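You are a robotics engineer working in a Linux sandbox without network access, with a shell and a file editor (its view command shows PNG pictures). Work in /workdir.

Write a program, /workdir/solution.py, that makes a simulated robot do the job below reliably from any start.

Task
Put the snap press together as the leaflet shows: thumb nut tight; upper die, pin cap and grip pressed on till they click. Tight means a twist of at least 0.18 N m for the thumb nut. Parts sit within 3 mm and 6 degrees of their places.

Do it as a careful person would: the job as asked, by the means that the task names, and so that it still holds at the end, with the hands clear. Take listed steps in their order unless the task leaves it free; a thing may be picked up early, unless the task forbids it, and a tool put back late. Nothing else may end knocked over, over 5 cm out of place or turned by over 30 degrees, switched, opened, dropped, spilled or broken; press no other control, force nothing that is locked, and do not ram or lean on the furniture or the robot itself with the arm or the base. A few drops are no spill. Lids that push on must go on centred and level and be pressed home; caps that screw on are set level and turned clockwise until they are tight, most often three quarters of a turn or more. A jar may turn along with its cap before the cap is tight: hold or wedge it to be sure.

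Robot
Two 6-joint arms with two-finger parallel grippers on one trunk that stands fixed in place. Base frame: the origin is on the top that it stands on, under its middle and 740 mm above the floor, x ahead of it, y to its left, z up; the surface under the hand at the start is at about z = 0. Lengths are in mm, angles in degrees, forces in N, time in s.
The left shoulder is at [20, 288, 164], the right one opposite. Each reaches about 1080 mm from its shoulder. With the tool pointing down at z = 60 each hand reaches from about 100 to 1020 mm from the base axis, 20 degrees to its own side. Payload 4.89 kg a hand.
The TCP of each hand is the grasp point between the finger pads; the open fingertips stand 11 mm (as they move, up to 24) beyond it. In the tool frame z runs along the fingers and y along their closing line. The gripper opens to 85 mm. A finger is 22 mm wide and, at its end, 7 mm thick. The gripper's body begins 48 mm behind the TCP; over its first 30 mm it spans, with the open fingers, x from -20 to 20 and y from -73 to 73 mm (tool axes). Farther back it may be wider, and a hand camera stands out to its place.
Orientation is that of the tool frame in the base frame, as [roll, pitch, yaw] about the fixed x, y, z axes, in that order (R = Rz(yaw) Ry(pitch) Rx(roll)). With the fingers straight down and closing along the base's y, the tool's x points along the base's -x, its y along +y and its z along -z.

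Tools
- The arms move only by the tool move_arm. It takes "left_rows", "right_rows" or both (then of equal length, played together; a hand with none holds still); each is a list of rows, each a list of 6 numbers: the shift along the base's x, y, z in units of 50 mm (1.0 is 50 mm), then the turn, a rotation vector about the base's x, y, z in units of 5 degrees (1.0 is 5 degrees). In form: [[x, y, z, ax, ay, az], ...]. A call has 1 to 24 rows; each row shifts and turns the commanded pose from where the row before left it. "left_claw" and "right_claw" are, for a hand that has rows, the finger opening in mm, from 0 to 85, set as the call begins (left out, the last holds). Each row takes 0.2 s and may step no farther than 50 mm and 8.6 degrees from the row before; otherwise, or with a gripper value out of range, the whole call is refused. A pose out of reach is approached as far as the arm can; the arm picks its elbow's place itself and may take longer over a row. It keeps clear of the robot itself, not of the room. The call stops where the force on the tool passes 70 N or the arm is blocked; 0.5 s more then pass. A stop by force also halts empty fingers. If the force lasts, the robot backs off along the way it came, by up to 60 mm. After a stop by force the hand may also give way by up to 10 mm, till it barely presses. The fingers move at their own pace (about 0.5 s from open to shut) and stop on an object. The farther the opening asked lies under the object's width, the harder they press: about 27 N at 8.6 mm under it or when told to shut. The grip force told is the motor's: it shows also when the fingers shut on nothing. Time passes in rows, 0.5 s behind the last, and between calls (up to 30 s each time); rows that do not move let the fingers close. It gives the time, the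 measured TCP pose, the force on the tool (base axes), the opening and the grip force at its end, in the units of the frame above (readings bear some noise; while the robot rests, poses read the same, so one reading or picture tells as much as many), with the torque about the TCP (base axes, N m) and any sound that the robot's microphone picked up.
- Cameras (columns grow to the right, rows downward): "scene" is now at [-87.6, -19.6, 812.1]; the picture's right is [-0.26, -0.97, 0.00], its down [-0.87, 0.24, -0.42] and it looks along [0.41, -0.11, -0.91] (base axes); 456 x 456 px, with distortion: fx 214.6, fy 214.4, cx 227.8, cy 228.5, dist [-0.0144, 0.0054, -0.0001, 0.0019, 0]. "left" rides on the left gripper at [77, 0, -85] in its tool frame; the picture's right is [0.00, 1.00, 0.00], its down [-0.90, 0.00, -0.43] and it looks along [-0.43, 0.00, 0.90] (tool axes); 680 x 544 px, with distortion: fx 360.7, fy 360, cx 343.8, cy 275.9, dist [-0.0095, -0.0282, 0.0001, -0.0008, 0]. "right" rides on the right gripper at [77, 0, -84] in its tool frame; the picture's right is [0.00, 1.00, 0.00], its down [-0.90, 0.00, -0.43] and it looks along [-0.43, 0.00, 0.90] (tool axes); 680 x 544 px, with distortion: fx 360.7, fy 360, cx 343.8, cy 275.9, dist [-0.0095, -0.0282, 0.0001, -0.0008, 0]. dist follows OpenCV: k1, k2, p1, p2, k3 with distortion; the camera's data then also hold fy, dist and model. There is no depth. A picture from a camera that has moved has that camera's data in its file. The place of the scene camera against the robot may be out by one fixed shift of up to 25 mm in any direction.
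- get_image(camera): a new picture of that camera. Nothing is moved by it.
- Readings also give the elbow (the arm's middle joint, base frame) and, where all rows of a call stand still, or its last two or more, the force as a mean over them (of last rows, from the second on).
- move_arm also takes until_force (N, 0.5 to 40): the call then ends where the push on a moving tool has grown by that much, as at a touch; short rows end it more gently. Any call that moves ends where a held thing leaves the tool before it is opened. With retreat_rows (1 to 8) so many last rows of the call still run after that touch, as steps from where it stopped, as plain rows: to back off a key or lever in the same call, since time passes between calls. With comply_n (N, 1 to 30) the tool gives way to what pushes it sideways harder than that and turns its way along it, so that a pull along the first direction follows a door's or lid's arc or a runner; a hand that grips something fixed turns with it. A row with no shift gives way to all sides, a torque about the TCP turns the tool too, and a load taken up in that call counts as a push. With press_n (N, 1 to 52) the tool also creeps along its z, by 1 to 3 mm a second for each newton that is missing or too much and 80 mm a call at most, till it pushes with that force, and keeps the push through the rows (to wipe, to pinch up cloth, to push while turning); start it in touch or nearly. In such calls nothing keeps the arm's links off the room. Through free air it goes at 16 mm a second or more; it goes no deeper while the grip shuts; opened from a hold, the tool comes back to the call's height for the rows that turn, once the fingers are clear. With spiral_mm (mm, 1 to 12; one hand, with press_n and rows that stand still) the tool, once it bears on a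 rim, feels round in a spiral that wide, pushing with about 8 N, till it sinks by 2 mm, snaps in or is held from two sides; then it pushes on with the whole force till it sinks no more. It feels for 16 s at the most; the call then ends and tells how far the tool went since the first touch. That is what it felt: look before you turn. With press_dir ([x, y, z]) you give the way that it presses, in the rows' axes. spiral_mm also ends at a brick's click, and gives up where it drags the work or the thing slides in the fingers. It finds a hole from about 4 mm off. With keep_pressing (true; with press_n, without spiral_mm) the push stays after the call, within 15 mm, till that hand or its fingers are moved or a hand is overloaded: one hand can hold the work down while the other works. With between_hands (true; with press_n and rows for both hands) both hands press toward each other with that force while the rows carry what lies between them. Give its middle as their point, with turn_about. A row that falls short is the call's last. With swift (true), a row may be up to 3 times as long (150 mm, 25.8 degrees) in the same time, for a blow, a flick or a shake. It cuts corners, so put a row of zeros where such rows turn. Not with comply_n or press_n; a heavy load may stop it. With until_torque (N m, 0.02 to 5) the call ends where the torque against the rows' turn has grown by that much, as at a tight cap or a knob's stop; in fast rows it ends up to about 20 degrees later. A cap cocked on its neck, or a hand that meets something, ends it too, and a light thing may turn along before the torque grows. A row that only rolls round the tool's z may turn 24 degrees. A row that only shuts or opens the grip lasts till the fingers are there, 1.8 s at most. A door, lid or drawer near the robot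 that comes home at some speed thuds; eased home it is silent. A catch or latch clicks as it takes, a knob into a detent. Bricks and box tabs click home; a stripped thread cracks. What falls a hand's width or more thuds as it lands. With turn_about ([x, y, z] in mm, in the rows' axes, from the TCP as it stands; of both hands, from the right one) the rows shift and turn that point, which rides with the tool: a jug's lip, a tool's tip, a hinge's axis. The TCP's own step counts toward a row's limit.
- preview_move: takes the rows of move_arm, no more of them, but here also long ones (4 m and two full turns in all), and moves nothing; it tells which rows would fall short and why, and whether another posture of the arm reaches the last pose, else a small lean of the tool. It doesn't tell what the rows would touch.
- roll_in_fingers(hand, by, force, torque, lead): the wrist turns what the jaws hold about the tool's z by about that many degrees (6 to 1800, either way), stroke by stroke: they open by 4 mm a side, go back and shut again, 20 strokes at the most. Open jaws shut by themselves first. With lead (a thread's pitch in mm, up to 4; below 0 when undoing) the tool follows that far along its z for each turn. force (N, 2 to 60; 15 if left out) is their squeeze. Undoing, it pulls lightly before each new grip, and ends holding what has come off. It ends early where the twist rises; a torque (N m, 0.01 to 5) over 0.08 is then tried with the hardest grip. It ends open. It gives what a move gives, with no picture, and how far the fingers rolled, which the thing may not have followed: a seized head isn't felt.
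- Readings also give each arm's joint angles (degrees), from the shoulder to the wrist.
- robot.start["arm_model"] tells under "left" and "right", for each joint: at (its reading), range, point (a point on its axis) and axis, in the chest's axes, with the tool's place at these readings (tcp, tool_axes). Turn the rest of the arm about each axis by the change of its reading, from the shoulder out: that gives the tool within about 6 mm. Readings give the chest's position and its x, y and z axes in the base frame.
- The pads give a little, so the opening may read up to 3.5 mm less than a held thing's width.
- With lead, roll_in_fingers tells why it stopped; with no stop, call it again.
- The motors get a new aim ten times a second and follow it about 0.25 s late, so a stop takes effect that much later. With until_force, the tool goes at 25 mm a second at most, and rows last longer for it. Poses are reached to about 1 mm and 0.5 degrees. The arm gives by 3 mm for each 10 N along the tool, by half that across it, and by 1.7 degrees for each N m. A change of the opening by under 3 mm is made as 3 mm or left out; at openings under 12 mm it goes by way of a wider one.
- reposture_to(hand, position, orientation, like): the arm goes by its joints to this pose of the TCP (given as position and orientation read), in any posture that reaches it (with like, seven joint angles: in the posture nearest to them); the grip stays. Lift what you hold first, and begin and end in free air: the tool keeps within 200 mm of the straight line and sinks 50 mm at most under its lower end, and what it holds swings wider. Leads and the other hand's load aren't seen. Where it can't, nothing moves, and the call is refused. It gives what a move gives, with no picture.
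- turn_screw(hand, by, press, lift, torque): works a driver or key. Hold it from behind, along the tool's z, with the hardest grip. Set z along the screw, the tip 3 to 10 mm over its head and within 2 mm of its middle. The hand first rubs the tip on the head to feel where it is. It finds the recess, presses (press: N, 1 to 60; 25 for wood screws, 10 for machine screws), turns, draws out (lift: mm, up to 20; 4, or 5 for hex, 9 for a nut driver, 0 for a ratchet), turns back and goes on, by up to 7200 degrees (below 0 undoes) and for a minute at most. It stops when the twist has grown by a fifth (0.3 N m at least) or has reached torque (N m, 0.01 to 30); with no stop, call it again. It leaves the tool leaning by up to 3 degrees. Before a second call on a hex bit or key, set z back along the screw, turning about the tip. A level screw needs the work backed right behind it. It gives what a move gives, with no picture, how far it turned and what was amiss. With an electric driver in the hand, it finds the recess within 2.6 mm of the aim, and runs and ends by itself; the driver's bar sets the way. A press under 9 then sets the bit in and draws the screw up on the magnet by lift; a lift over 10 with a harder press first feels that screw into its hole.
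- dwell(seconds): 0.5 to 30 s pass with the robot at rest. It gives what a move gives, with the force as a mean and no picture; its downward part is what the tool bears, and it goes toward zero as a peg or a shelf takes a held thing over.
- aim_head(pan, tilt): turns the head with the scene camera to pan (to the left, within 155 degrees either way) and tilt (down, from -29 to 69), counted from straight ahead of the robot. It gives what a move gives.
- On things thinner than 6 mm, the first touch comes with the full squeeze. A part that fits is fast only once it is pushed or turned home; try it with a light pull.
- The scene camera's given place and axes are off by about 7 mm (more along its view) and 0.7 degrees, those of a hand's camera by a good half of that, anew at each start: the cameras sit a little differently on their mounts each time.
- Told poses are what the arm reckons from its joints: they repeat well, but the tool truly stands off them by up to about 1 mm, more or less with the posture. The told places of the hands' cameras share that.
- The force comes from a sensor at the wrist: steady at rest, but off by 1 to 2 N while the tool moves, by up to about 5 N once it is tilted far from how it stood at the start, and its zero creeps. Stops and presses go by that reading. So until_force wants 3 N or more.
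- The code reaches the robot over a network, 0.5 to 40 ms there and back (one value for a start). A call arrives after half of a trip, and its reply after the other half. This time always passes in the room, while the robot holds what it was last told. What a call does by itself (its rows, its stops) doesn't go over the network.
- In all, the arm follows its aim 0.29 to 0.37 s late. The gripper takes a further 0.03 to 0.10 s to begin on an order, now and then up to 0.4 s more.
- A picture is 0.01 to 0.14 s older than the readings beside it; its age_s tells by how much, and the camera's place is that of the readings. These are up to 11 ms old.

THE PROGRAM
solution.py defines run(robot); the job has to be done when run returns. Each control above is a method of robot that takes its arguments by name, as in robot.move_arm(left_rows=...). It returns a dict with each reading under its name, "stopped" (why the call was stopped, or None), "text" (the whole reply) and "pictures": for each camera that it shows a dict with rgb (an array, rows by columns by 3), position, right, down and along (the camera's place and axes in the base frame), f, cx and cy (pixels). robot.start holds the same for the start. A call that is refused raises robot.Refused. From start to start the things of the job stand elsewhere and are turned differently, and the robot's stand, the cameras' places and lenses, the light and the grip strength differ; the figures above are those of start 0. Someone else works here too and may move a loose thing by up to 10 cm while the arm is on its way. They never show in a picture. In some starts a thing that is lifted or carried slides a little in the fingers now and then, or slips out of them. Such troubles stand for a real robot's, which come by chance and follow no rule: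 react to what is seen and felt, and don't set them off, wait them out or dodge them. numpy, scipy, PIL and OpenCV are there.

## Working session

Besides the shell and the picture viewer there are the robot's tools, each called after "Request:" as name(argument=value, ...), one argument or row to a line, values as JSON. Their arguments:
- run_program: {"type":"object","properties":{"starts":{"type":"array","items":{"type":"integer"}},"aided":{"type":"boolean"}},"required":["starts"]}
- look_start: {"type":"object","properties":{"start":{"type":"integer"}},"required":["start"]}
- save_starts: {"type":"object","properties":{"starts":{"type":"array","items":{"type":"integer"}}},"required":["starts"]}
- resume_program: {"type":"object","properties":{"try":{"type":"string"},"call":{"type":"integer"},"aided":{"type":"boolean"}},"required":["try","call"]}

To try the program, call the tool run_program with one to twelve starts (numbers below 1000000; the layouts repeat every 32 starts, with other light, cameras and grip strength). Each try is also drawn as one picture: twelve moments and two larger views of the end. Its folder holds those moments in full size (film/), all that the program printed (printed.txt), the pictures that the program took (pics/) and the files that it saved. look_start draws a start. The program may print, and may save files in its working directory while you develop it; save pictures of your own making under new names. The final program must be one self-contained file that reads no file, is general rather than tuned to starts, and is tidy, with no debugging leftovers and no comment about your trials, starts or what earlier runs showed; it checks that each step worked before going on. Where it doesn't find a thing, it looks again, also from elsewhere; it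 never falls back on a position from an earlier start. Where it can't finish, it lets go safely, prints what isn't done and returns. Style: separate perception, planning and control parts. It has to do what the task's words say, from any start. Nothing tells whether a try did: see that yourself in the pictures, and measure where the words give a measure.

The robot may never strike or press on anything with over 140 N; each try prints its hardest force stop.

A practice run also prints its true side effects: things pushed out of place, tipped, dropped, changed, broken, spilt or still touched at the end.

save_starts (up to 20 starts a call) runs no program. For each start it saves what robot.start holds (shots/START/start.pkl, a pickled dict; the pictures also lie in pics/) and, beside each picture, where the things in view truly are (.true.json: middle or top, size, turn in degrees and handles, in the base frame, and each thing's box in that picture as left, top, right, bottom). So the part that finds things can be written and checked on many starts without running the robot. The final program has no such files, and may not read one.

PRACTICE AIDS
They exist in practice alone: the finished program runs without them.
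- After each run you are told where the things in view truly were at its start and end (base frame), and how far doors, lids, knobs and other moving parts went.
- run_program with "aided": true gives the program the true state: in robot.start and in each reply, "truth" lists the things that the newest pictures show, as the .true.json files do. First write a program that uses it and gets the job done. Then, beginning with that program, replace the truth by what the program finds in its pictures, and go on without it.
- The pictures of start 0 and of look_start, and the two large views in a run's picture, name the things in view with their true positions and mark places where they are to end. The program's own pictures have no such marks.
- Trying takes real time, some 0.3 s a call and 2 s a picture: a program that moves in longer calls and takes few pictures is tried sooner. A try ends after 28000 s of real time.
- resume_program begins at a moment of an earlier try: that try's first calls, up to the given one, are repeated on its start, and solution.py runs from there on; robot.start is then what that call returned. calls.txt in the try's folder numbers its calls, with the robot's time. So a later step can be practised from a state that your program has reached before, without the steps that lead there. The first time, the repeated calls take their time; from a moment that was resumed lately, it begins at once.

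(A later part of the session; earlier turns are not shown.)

```bash
cd /workdir; for r in 038_start0 038_start3 038_start4 040_start64 040_start67 040_start68 040_start76 040_start82 040_start94 040_start95 040_start70 040_start85 040_start87; do echo "== $r"; awk '/DONE edge guide/{exit} /== state survey/{p=1} p' runs/$r/log.txt | grep -E "plan|picked e.*open|TROUBLE|gauge|search" | sed -E 's/ +/ /g' | cut -c1-170; done
```

```text
== 038_start0
#47 t96 search 0.72 edge guide c[ 302.66 -357.97 27.1 ] ax[-0.63 0.03 0.78] err[ 0.66 -0.97 1.1 ] tilt 38 4s
#47 t96 plan none 13s
#47 t96 TROUBLE edge guide : there is no way to take the edge guide @ ['mount', 'fetch'] l:[330.6 331. 350. ] h-117 t0 camup o85.1 F[ 0.4 -0.4 0.1] r:[ 276.6 -343.4 141.1
#55 t121 search 0.77 edge guide c[ 303.82 -356.78 25.61] ax[-0.62 0.03 0.78] err[ 1.82 0.22 -0.39] tilt 38 4s
#55 t121 plan none 11s
#55 t121 TROUBLE edge guide : there is no way to take the edge guide @ ['mount', 'fetch'] l:[330.6 330.9 350. ] h-117 t0 camup o85.1 F[ 0.3 -0.2 -0.2] r:[ 369.1 -423.7 10
#63 t143 search 0.77 edge guide c[ 303.96 -357.45 25.38] ax[-0.64 0.03 0.77] err[ 1.96 -0.45 -0.62] tilt 38 3s
#63 t143 plan none 9s
#63 t143 TROUBLE edge guide : there is no way to take the edge guide @ ['mount', 'fetch'] l:[330.5 331. 350. ] h-117 t0 camup o85.1 F[ 0.1 -0.4 0.1] r:[ 282.6 -336. 142. 
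#98 t204 search 0.78 leaflet c[ 548.15 -357.66 131.41] ax[0. 0. 1.] err[-22.85 -0.66 -1.59] tilt 0 3s
#98 t204 search 0.72 small board c[345.79 121.25 14.85] ax[-0. 0. 1.] err[ 0.79 0.25 -0.15] tilt 0 7s
#98 t204 search 0.67 lever board c[ 335.69 -398.64 14.85] ax[-0. -0. 1.] err[ 0.69 -0.64 -0.15] tilt 0 10s
#98 t204 search 0.63 edge guide c[ 303.35 -358. 23.38] ax[-0.63 0.03 0.78] err[ 1.35 -1. -2.62] tilt 38 7s
#98 t204 search 0.68 lever grip c[ 279.19 -502.48 19.41] ax[-0.05 1. 0.07] err[0.19 0.52 0.41] tilt 87 8s
#98 t204 search 0.67 guide bushing c[333.27 200.61 26.64] ax[-0. -0. 1.] err[ 2.27 -0.39 -0.36] tilt 0 5s
#98 t204 search 0.57 return spring c[430.6 16.75 11.29] ax[ 0.02 -0.99 0.11] err[ 1.6 -0.25 1.29] tilt 90 4s
#98 t204 search 0.76 thumb nut c[216.93 119.56 7.45] ax[ 0. -0. 1.] err[ 0.93 -0.44 -0.55] tilt 0 5s
#98 t204 search 0.70 pin cap c[ 261.99 -420.15 14.8 ] ax[-0. -0. 1.] err[ 0.99 -0.15 -0.2 ] tilt 0 5s
#104 t243 search 0.73 edge guide c[ 302.53 -357.93 26.93] ax[-0.63 0.03 0.78] err[ 0.53 -0.93 0.93] tilt 38 4s
#104 t243 plan none 14s
#104 t243 TROUBLE edge guide : there is no way to take the edge guide @ ['mount', 'fetch'] l:[330.1 329.7 350.5] h90 t0 camup o85.1 F[ 0. 0.1 -0.1] r:[ 278.4 -343.7 139.5
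#112 t268 search 0.78 edge guide c[ 303.86 -356.89 24.97] ax[-0.65 0.03 0.76] err[ 1.86 0.11 -1.03] tilt 38 5s
#112 t268 plan none 15s
#112 t268 TROUBLE edge guide : there is no way to take the edge guide @ ['mount', 'fetch'] l:[330.1 329.7 350.5] h90 t0 camup o85.1 F[ 0.2 -0.3 0. ] r:[ 368. -424. 103.3]
#147 t338 search 0.73 leaflet c[ 548.39 -357.62 131.41] ax[0. 0. 1.] err[-22.61 -0.62 -1.59] tilt 0 3s
#147 t338 search 0.72 small board c[345.94 121.63 14.85] ax[-0. -0. 1.] err[ 0.94 0.63 -0.15] tilt 0 5s
#147 t338 search 0.68 lever board c[ 335.75 -398.62 14.85] ax[-0. -0. 1.] err[ 0.75 -0.62 -0.15] tilt 0 6s
#147 t338 search 0.60 edge guide c[ 303.01 -357.69 25.55] ax[-0.51 -0. 0.86] err[ 1.01 -0.69 -0.45] tilt 38 4s
#147 t338 search 0.68 lever grip c[ 279.3 -502.71 18.94] ax[-0.05 1. 0.06] err[ 0.3 0.29 -0.06] tilt 87 5s
#147 t338 search 0.67 guide bushing c[333.24 200.55 26.89] ax[-0. -0. 1.] err[ 2.24 -0.45 -0.11] tilt 0 3s
#147 t338 search 0.54 return spring c[430.53 17.44 9.59] ax[ 0.01 -1. 0.02] err[ 1.53 0.44 -0.41] tilt 90 3s
#147 t338 search 0.75 thumb nut c[217.08 119.5 7.64] ax[ 0. -0. 1.] err[ 1.08 -0.5 -0.36] tilt 0 4s
#147 t338 search 0.70 pin cap c[ 262.02 -420.29 14.96] ax[-0. -0. 1.] err[ 1.02 -0.29 -0.04] tilt 0 5s
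#153 t376 search 0.69 edge guide c[ 302.74 -358.08 27.04] ax[-0.62 0.04 0.78] err[ 0.74 -1.08 1.04] tilt 38 3s
#153 t376 plan none 7s
#153 t376 TROUBLE edge guide : there is no way to take the edge guide @ ['mount', 'fetch'] l:[330.7 329.5 349.8] h180 t0 camup o85.1 F[ 0.3 -0.6 -0.3] r:[ 278.5 -343.3 14
#161 t394 search 0.78 edge guide c[ 303.98 -357.01 25.12] ax[-0.64 0.03 0.77] err[ 1.98 -0.01 -0.88] tilt 38 2s
#161 t394 plan none 7s
#161 t394 TROUBLE edge guide : there is no way to take the edge guide @ ['mount', 'fetch'] l:[330.8 329.5 349.8] h180 t0 camup o85.1 F[ 0.4 -0.3 -0.2] r:[ 368.4 -424.3 10
== 038_start3
#46 t88 search 0.40 edge guide c[481.81 351.02 6.16] ax[0.04 0. 1. ] err[112.81 598.02 -17.84] tilt 25 2s
#52 t96 search 0.48 edge guide c[481.32 349.15 6.07] ax[-0.04 0.01 1. ] err[112.32 596.15 -17.93] tilt 25 2s
#52 t96 plan none 17s
#52 t96 TROUBLE edge guide : there is no way to take the edge guide @ ['mount', 'fetch'] l:[474.2 379.2 122.6] h-74 t25 camdn o85.3 F[-1.2 1.2 -0.2] r:[337.5 28. 255.6] h
#60 t124 search 0.49 edge guide c[481.46 349.31 7.58] ax[-0.04 0. 1. ] err[112.46 596.31 -16.42] tilt 25 3s
#60 t124 plan none 16s
#60 t124 TROUBLE edge guide : there is no way to take the edge guide @ ['mount', 'fetch'] l:[505.2 259.5 82.1] h105 t40 camup o85.3 F[ 1.3 -2.3 -0.1] r:[337.5 28. 255.6] 
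#69 t152 search 0.49 edge guide c[481.27 349.25 7.24] ax[-0.04 -0. 1. ] err[112.27 596.25 -16.76] tilt 25 3s
#69 t152 plan none 21s
#69 t152 TROUBLE edge guide : there is no way to take the edge guide @ ['mount', 'fetch'] l:[474.1 377.6 123.6] h-75 t25 camdn o85.3 F[-1.5 1.4 0. ] r:[337.9 18.3 255.8] 
#103 t222 search 0.71 leaflet c[ 547.27 -215.17 131.41] ax[0. 0. 1.] err[-21.73 0.83 -1.59] tilt 0 3s
#103 t222 search 0.71 small board c[329.85 276.4 14.85] ax[ 0. -0. 1.] err[-0.15 1.4 -0.15] tilt 0 7s
#103 t222 search 0.66 lever board c[ 333.74 -255.89 14.85] ax[-0. -0. 1.] err[ 1.74 0.11 -0.15] tilt 0 11s
#103 t222 search 0.52 edge guide c[481.1 351.6 10.72] ax[-0.08 0.02 1. ] err[112.1 598.6 -13.28] tilt 25 6s
#103 t222 search 0.66 lever grip c[ 374.72 -365.38 19.86] ax[-0.84 0.53 0.06] err[1.72 1.62 0.86] tilt 87 8s
#103 t222 search 0.70 guide bushing c[219.89 359.52 18.19] ax[-0. -0. 1.] err[ 0.89 0.52 -0.81] tilt 0 5s
#103 t222 search 0.64 return spring c[345.36 198.08 20.84] ax[-0. -0. 1.] err[ 0.36 1.08 -0.16] tilt 0 5s
#103 t222 search 0.71 thumb nut c[333.14 262.96 16.1 ] ax[ 0. -0. 1.] err[0.14 0.96 0.1 ] tilt 0 4s
#103 t222 search 0.66 pin cap c[ 271.78 -242.14 15.19] ax[ 0. -0. 1.] err[1.78 0.86 0.19] tilt 0 6s
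#111 t262 search 0.37 edge guide c[480.93 351.13 5.74] ax[-0.06 -0. 1. ] err[111.93 598.13 -18.26] tilt 25 3s
#117 t272 search 0.47 edge guide c[480.45 349.32 7.31] ax[-0.14 0. 0.99] err[111.45 596.32 -16.69] tilt 25 3s
#117 t272 plan none 19s
#117 t272 TROUBLE edge guide : there is no way to take the edge guide @ ['mount', 'fetch'] l:[473.4 379.4 122.7] h-74 t25 camdn o85.3 F[-0.8 1.9 0.6] r:[362.5 3.9 251.4] 
#151 t340 search 0.71 leaflet c[ 547.13 -215.52 131.41] ax[0. 0. 1.] err[-21.87 0.48 -1.59] tilt 0 2s
#151 t340 search 0.71 small board c[330.47 276.21 14.85] ax[ 0. -0. 1.] err[ 0.47 1.21 -0.15] tilt 0 5s
#151 t340 search 0.68 lever board c[ 333.43 -256.31 14.85] ax[-0. -0. 1.] err[ 1.43 -0.31 -0.15] tilt 0 6s
#151 t340 search 0.52 edge guide c[481.48 351.18 11.38] ax[-0.07 0.01 1. ] err[112.48 598.18 -12.62] tilt 25 4s
#151 t340 search 0.43 lever grip c[510.84 302.23 16.44] ax[-0.13 0.97 0.2 ] err[137.84 669.23 -2.56] tilt 87 5s
#151 t340 search 0.71 guide bushing c[219.96 359.61 17.82] ax[-0. -0. 1.] err[ 0.96 0.61 -1.18] tilt 0 4s
#151 t340 search 0.64 return spring c[346.08 198.01 20.61] ax[-0. -0. 1.] err[ 1.08 1.01 -0.39] tilt 0 3s
#151 t340 search 0.72 thumb nut c[333.62 262.89 15.48] ax[ 0. -0. 1.] err[ 0.62 0.89 -0.52] tilt 0 3s
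#151 t340 search 0.68 pin cap c[ 271.85 -242.01 15.32] ax[-0. -0. 1.] err[1.85 0.99 0.32] tilt 0 4s
#157 t377 search 0.48 edge guide c[480.92 349.87 7.95] ax[-0.14 0. 0.99] err[111.92 596.87 -16.05] tilt 25 2s
#157 t377 plan none 12s
#157 t377 TROUBLE edge guide : there is no way to take the edge guide @ ['mount', 'fetch'] l:[536.1 256.1 60.4] h120 t55 camup o85.3 F[ 1.4 -2.6 0.8] r:[362.5 3.9 251.1] 
#165 t400 search 0.50 edge guide c[480.62 349.1 7.63] ax[-0.13 0. 0.99] err[111.62 596.1 -16.37] tilt 25 3s
#165 t400 plan none 16s
#165 t400 TROUBLE edge guide : there is no way to take the edge guide @ ['mount', 'fetch'] l:[473.3 378.2 125.1] h-75 t25 camdn o85.3 F[-0.9 1.9 0.1] r:[363.7 3.8 250.9] 
== 038_start4
#46 t90 search 0.84 edge guide c[ 334.71 -309.62 25.9 ] ax[-0.02 -0.16 0.99] err[ 0.71 -0.62 -0.1 ] tilt 9 4s
#46 t90 plan none 23s
#46 t90 TROUBLE edge guide : there is no way to take the edge guide @ ['mount', 'fetch'] l:[336. 486.3 349.8] h180 t0 camup o85.0 F[ 0.1 -0.2 0.3] r:[ 337. -339.1 143.2] 
#54 t125 search 0.84 edge guide c[ 334.61 -309.74 25.88] ax[-0.03 -0.15 0.99] err[ 0.61 -0.74 -0.12] tilt 9 3s
#54 t125 plan none 17s
#54 t125 TROUBLE edge guide : there is no way to take the edge guide @ ['mount', 'fetch'] l:[336. 486.3 349.9] h180 t0 camup o85.0 F[-0.1 -0.4 0.2] r:[ 309.7 -218.8 101.5
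#62 t153 search 0.84 edge guide c[ 334.68 -309.61 25.76] ax[-0.02 -0.16 0.99] err[ 0.68 -0.61 -0.24] tilt 9 3s
#62 t153 plan none 24s
#62 t153 TROUBLE edge guide : there is no way to take the edge guide @ ['mount', 'fetch'] l:[336.1 486.3 349.9] h180 t0 camup o85.0 F[ 0. -0.2 0.2] r:[ 335.2 -339.7 142.7
#96 t226 search 0.71 leaflet c[ 574.3 -223.9 131.41] ax[ 0. -0. 1.] err[-20.7 2.1 -1.59] tilt 0 3s
#96 t226 search 0.74 small board c[330.82 275.14 14.85] ax[0. 0. 1.] err[ 0.82 0.14 -0.15] tilt 0 8s
#96 t226 search 0.70 lever board c[ 342.55 -245.35 14.85] ax[-0. -0. 1.] err[ 2.55 -0.35 -0.15] tilt 0 11s
#96 t226 search 0.59 edge guide c[ 336.64 -309.5 27.44] ax[-0.01 -0.18 0.98] err[ 2.64 -0.5 1.44] tilt 9 8s
#96 t226 search 0.66 lever grip c[ 261.7 -367.63 16.32] ax[-0.88 -0.46 -0.11] err[2.7 0.37 0.32] tilt 96 8s
#96 t226 search 0.70 guide bushing c[286.69 393.2 17.94] ax[-0. -0. 1.] err[ 1.69 0.2 -1.06] tilt 0 6s
#96 t226 search 0.66 return spring c[254.11 174.29 12.94] ax[ 0. -0. 1.] err[ 0.11 0.29 -0.06] tilt 0 5s
#96 t226 search 0.75 thumb nut c[240.95 331.95 14.96] ax[-0. -0. 1.] err[ 0.95 -0.05 -1.04] tilt 0 5s
#96 t226 search 0.70 pin cap c[ 261.78 -244.54 15.3 ] ax[ 0. -0. 1.] err[1.78 0.46 0.3 ] tilt 0 4s
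#102 t263 search 0.78 edge guide c[ 335.28 -309.2 26. ] ax[-0.02 -0.16 0.99] err[ 1.28 -0.2 -0. ] tilt 9 4s
#102 t263 plan none 24s
#102 t263 TROUBLE edge guide : there is no way to take the edge guide @ ['mount', 'fetch'] l:[330.1 479.9 349.7] h0 t0 camdn o85.0 F[ 0. -0.2 0. ] r:[ 364.7 -203.7 76. ] 
#110 t299 search 0.76 edge guide c[ 335.18 -309.65 26.16] ax[-0.03 -0.16 0.99] err[ 1.18 -0.65 0.16] tilt 9 2s
#110 t299 plan none 13s
#110 t299 TROUBLE edge guide : there is no way to take the edge guide @ ['mount', 'fetch'] l:[330.1 479.8 349.7] h0 t0 camdn o85.0 F[ 0.1 -0.4 0.1] r:[ 336.6 -307.4 145.9
#140 t352 search 0.73 edge guide c[ 336.54 -309.53 26.12] ax[-0.02 -0.16 0.99] err[ 2.54 -0.53 0.12] tilt 9 4s
#140 t352 plan none 14s
#140 t352 TROUBLE edge guide : there is no way to take the edge guide @ ['mount', 'fetch'] l:[331.6 479.8 350. ] h90 t0 camup o85.0 F[ 0.2 -0.7 0.3] r:[ 415.7 -355.8 100.
== 040_start64
#47 t94 search 0.70 edge guide c[ 306.25 -357.75 19.14] ax[-0.63 0.04 0.78] err[ 4.25 -0.75 -6.86] tilt 38 5s
#47 t94 plan none 36s
#47 t94 TROUBLE edge guide : there is no way to take the edge guide @ ['step', 'mount', 'fetch', 'next_move'] l:[499.2 312.5 400.1] h27 t0 camdn o85.3 F[ 0. -0.6 -0.4] r:
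#59 t141 search 0.62 edge guide c[ 305.09 -357.77 19.37] ax[-0.65 0.03 0.76] err[ 3.09 -0.77 -6.63] tilt 38 8s
#59 t141 plan right w28.1 to press[ 418.11 -606.69 8.98] tip r5.7 h67.5 pick h-66 t22 camup 36s
#72 t190 picked edge guide opening 29.6 cpu 1s
#83 t210 search 0.59 edge guide c[ 414.4 -601.7 5.09] ax[0.04 0.03 1. ] err[-2.6 -1.7 -5.91] tilt 0 9s
#83 t210 plan right w4 to seat tip r8.0 h36.1 pick h104 t9 camup 10s
#94 t241 picked edge guide opening 4.0 cpu 0s
#104 t260 gauge 0.57 h178 t10 camup views 3 d[ 3.51 -1.14 -0.66] r[ 0.4 -0.35 -0.75] slack [0. 0. 0.] [-1.89 0.57 0.39] [-1.04 -0.04 -1.47] edge guide c[ 321.69 -116.49 5
== 040_start67
#46 t90 search 0.40 edge guide c[481.42 348.76 2.08] ax[-0.29 0. 0.96] err[112.42 595.76 -21.92] tilt 25 4s
#52 t100 search 0.39 edge guide c[481.36 348.67 2.19] ax[-0.29 0. 0.96] err[112.36 595.67 -21.81] tilt 25 4s
#52 t100 search 0.26 edge guide c[493.18 369.5 37.55] ax[ 0.85 0.48 -0.21] err[124.18 616.5 13.55] tilt 25 20s
#58 t130 search 0.28 edge guide c[491.52 369.54 39.85] ax[ 0.85 0.5 -0.16] err[122.52 616.54 15.85] tilt 25 8s
#74 t160 search 0.47 edge guide c[482.18 350.48 2.56] ax[0.04 0. 1. ] err[113.18 597.48 -21.44] tilt 25 13s
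#80 t180 search 0.44 edge guide c[481.21 351.03 -1.7 ] ax[-0.01 0. 1. ] err[112.21 598.03 -25.7 ] tilt 25 4s
#86 t190 search 0.43 edge guide c[481.57 349.34 0.31] ax[-0.13 0. 0.99] err[112.57 596.34 -23.69] tilt 25 4s
#92 t200 search 0.49 edge guide c[ 478.94 -632.21 17.1 ] ax[-0.08 -0.61 -0.79] err[ 109.94 -385.21 -6.9 ] tilt 25 6s
#99 t213 search 0.51 edge guide c[ 479.34 -633.9 14.97] ax[-0.11 -0.59 -0.8 ] err[ 110.34 -386.9 -9.03] tilt 25 5s
#105 t226 search 0.25 edge guide c[353.08 557.84 3.96] ax[-0.15 -0.01 0.99] err[-15.92 804.84 -20.04] tilt 25 7s
#123 t256 search 0.47 edge guide c[480.83 349.95 5.49] ax[-0.08 0. 1. ] err[111.83 596.95 -18.51] tilt 25 15s
#129 t278 search 0.42 edge guide c[481.51 348.98 0.95] ax[-0.18 0. 0.98] err[112.51 595.98 -23.05] tilt 25 3s
#135 t287 search 0.41 edge guide c[481.63 348.66 1.52] ax[-0.19 0. 0.98] err[112.63 595.66 -22.48] tilt 25 4s
#141 t298 search 0.29 edge guide c[344.64 554.71 8.2 ] ax[-0.15 0.11 0.98] err[-24.36 801.71 -15.8 ] tilt 25 3s
#141 t298 plan none 39s
#141 t298 TROUBLE edge guide : there is no way to take the edge guide @ ['step', 'mount', 'fetch', 'next_move'] l:[344.3 552.4 129.2] h-76 t10 camdn o85.3 F[ 0.4 1.1 -0.5
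#151 t347 TROUBLE edge guide : the right arm stopped in row 9 (right hand): the arm was blocked (forearm on something outside); the commanded pose is now the measured one
#157 t354 TROUBLE edge guide : the right arm stopped in row 2 (right hand): the arm was blocked (forearm on something outside); the commanded pose is now the measured one
#191 t401 search 0.75 leaflet c[ 547.02 -215.96 131.41] ax[0. 0. 1.] err[-21.98 0.04 -1.59] tilt 0 2s
#191 t401 search 0.71 small board c[330.73 275.96 14.85] ax[0. 0. 1.] err[ 0.73 0.96 -0.15] tilt 0 7s
#191 t401 search 0.67 lever board c[ 331.88 -255.8 14.85] ax[-0. -0. 1.] err[-0.12 0.2 -0.15] tilt 0 13s
#191 t401 search 0.47 edge guide c[481.07 350.24 5.45] ax[-0.08 0. 1. ] err[112.07 597.24 -18.55] tilt 25 20s
#191 t401 search 0.64 lever grip c[ 373.52 -365.48 20. ] ax[-0.84 0.54 0.06] err[0.52 1.52 1. ] tilt 87 14s
#191 t401 search 0.72 guide bushing c[219.54 359.06 19.44] ax[-0. -0. 1.] err[0.54 0.06 0.44] tilt 0 8s
#191 t401 search 0.72 thumb nut c[333.48 262.39 16.34] ax[-0. -0. 1.] err[0.48 0.39 0.34] tilt 0 9s
#191 t401 search 0.68 pin cap c[ 270.87 -242.08 15.56] ax[-0. -0. 1.] err[0.87 0.92 0.56] tilt 0 8s
#191 t401 search 0.62 return spring c[345.36 197.74 21.7 ] ax[ 0. -0. 1.] err[0.36 0.74 0.7 ] tilt 0 7s
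#202 t445 search 0.39 edge guide c[481.95 348.97 2.98] ax[-0.23 0. 0.97] err[112.95 595.97 -21.02] tilt 25 3s
#208 t454 search 0.43 edge guide c[481.43 349.16 0.38] ax[-0.13 0. 0.99] err[112.43 596.16 -23.62] tilt 25 4s
#208 t454 search 0.44 edge guide c[403.03 434.11 121.94] ax[ 0.93 -0.34 0.12] err[ 34.03 681.11 97.94] tilt 25 9s
#215 t475 search 0.30 edge guide c[411.29 435.61 109.78] ax[ 1. -0.06 0.05] err[ 42.29 682.61 85.78] tilt 25 3s
#231 t501 search 0.39 edge guide c[464.69 338.7 41.7 ] ax[ 0.41 -0.02 -0.91] err[ 95.69 585.7 17.7 ] tilt 25 6s
#237 t514 search 0.30 edge guide c[501.35 342.01 13.96] ax[-0.35 -0.16 -0.92] err[132.35 589.01 -10.04] tilt 25 7s
#243 t526 search 0.31 edge guide c[500.83 342.36 13.27] ax[-0.41 -0.17 -0.9 ] err[131.83 589.36 -10.73] tilt 25 6s
#249 t538 search 0.29 edge guide c[500.06 351.46 11.54] ax[-0.1 -0.05 0.99] err[131.06 598.46 -12.46] tilt 25 4s
#255 t550 search 0.29 edge guide c[352.43 561.86 1.17] ax[-0.02 -0.01 1. ] err[-16.57 808.86 -22.83] tilt 25 3s
#271 t573 search 0.48 edge guide c[ 366.19 -245.99 16.54] ax[ 0.4 -0.03 0.91] err[-2.81 1.01 -7.46] tilt 25 11s
#277 t592 search 0.67 edge guide c[ 366.01 -246.26 16.68] ax[ 0.4 -0.03 0.92] err[-2.99 0.74 -7.32] tilt 25 4s
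#277 t592 plan right w4 to seat tip r7.6 h21.7 pick h134 t30 camup 1s
#287 t617 picked edge guide opening 4.1 cpu 1s
#299 t642 gauge 0.61 h180 t20 camup views 3 d[-2.25 0.68 -2.26] r[-0.1 0.08 0.81] slack [0. 0. 0.] [ 1.37 0.19 -0.32] [1.51 0.19 1.93] edge guide c[327.72 35.65 58.29] ax
== 040_start68
#46 t91 search 0.79 edge guide c[ 334.75 -307.42 18.34] ax[-0.02 -0.16 0.99] err[ 0.75 1.58 -7.66] tilt 9 5s
#46 t91 plan right w29.7 to seat tip r8.2 h51.4 pick h-100 t11 camdn 3s
#57 t116 picked edge guide opening 29.9 cpu 0s
#70 t148 gauge 0.70 h-180 t20 camdn views 3 d[-0.97 -0.82 -0.55] r[ 0.3 -0.49 0.05] slack [0. 0. 0.] [ 0.13 0.26 -0.33] [ 0.54 -0.03 0.78] edge guide c[324.25 36.53 57.86
== 040_start76
#46 t90 search 0.80 edge guide c[ 313.18 -191.53 18.48] ax[-0.61 0.1 0.78] err[ 5.18 -1.53 -6.52] tilt 37 4s
#46 t90 plan right w4 to lever board[ 275.05 -247.09 16.93] tip r0.1 h37.5 pick h-40 t43 camdn 45s
#47 t121 TROUBLE edge guide : the right arm finds no free way @ ['step', 'mount', 'fetch', 'pick', 'travel', 'travel'] l:[499.5 459.4 399.3] h90 t0 camdn o85.1 F[-0.1 0.3
#58 t137 search 0.76 edge guide c[ 312.79 -191.76 19.21] ax[-0.59 0.1 0.8 ] err[ 4.79 -1.76 -5.79] tilt 37 6s
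#58 t137 plan right w29.7 to seat tip r2.2 h81.9 pick h-10 t37 camup 9s
#68 t170 picked edge guide opening 30.1 cpu 1s
#81 t198 gauge 0.61 h0 t1 camdn views 3 d[ 1.08 -1.18 -0.4 ] r[ 0.54 -0.07 0.31] slack [0. 0. 0.] [ 0.17 -0.52 1.33] [ 0.72 -0.77 0.6 ] edge guide c[324.6 32.65 57.69] ax
== 040_start82
#46 t90 search 0.74 edge guide c[ 338.27 -373.11 7.19] ax[-0. -0.14 0.99] err[-0.73 1.89 -7.81] tilt 10 4s
#46 t90 plan right w29.7 to seat tip r2.2 h81.9 pick h89 t8 camup 14s
#57 t128 picked edge guide opening 30.0 cpu 1s
#70 t158 slid search 3s [0.89 0.29 0.08 0.42 0.21 0.12]
#70 t158 gauge 0.54 h90 t0 camup views 3 d[0.87 0.12 0.41] r[0.83 0.19 0.2 ] slack [0. 0. 0.] [-0.21 -0.02 0.18] [-0.34 -0.52 0.06] edge guide c[322.95 33.95 55.79] ax[0.
== 040_start94
#46 t90 search 0.79 edge guide c[ 363.57 -316.7 17.11] ax[-0.03 -0.15 0.99] err[ 0.57 -0.7 -8.89] tilt 9 5s
#46 t90 plan right w29.7 to seat tip r5.9 h47.1 pick h-112 t11 camdn 3s
#59 t118 picked edge guide opening 30.0 cpu 0s
#73 t152 slid search 3s [ 0.42 0.93 0.36 -0.48 2.94 0.07]
#73 t152 gauge 0.67 h179 t20 camdn views 3 d[1.69 1.11 3.01] r[-0.41 3.04 0.19] slack [0. 0. 0.] [-0.46 -0.2 0.25] [ 0.12 -0.31 -0.11] edge guide c[325.6 33.55 52.65] ax[
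== 040_start95
#46 t90 search 0.85 edge guide c[ 363.38 -321.5 15.4 ] ax[-0.03 -0.16 0.99] err[ 0.38 2.5 -8.6 ] tilt 9 4s
#46 t90 plan right w29.7 to seat tip r7.6 h50.0 pick h-92 t21 camdn 3s
#56 t112 picked edge guide opening 30.0 cpu 0s
#70 t148 slid search 2s [-1.09 -0.25 1.02 0.15 -0.21 -0.11]
#70 t148 gauge 0.55 h180 t30 camdn views 3 d[-1.53 -0.59 0.56] r[ 0.49 -0.18 -0.23] slack [0. 0. 0.] [-1.06 -0.13 -0.55] [ 1.05 -0.05 -0.11] edge guide c[322.72 36.65 58.
== 040_start70
#46 t89 search 0.73 edge guide c[ 375.22 -299.02 21.67] ax[0. 0. 1.] err[-0.78 0.98 -7.33] tilt 0 5s
#46 t89 plan right w29.7 to seat tip r5.9 h67.5 pick h87 t20 camdn 3s
#56 t112 picked edge guide opening 30.1 cpu 1s
#70 t142 gauge 0.67 h-0 t20 camdn views 3 d[ 2.01 -0.3 -1.6 ] r[ 0.76 -0.11 -0.09] slack [0. 0. 0.] [-0.19 0.03 0.42] [-0.08 -1.53 -0.88] edge guide c[322.2 -14.8 57.74] 
== 040_start85
#47 t93 search 0.69 edge guide c[ 338.75 -388.74 19.5 ] ax[-0.02 0. 1. ] err[-1.25 1.26 -9.5 ] tilt 0 5s
#47 t93 plan right w29.7 to seat tip r5.9 h67.5 pick h94 t20 camdn 3s
#58 t116 picked edge guide opening 30.0 cpu 1s
#70 t140 gauge 0.57 h0 t20 camdn views 3 d[-0.75 -0.47 0.36] r[-0.02 -0.05 0.41] slack [0. 0. 0.] [0.06 0.14 0.95] [ 0.13 -0.03 -0.26] edge guide c[ 325.91 -114.85 57. ] 
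== 040_start87
#46 t92 search 0.76 edge guide c[ 342.68 -263.79 20.52] ax[-0.01 0.01 1. ] err[-0.32 -0.79 -8.48] tilt 0 4s
#46 t92 plan right w4 to seat tip r7.0 h26.9 pick h-111 t30 camdn 3s
#57 t116 picked edge guide opening 4.2 cpu 1s
#71 t152 slid search 3s [ 1.58 0.42 -0.98 -0.71 0.25 -0.94]
#71 t152 gauge 0.51 h180 t30 camdn views 3 d[ 1.55 1.47 -0.67] r[-0.79 0.29 -0.89] slack [0. 0. 0.] [-0.25 0.79 1.22] [-0.87 0.48 -0.23] edge guide c[326.12 32.9 56.14] a
```

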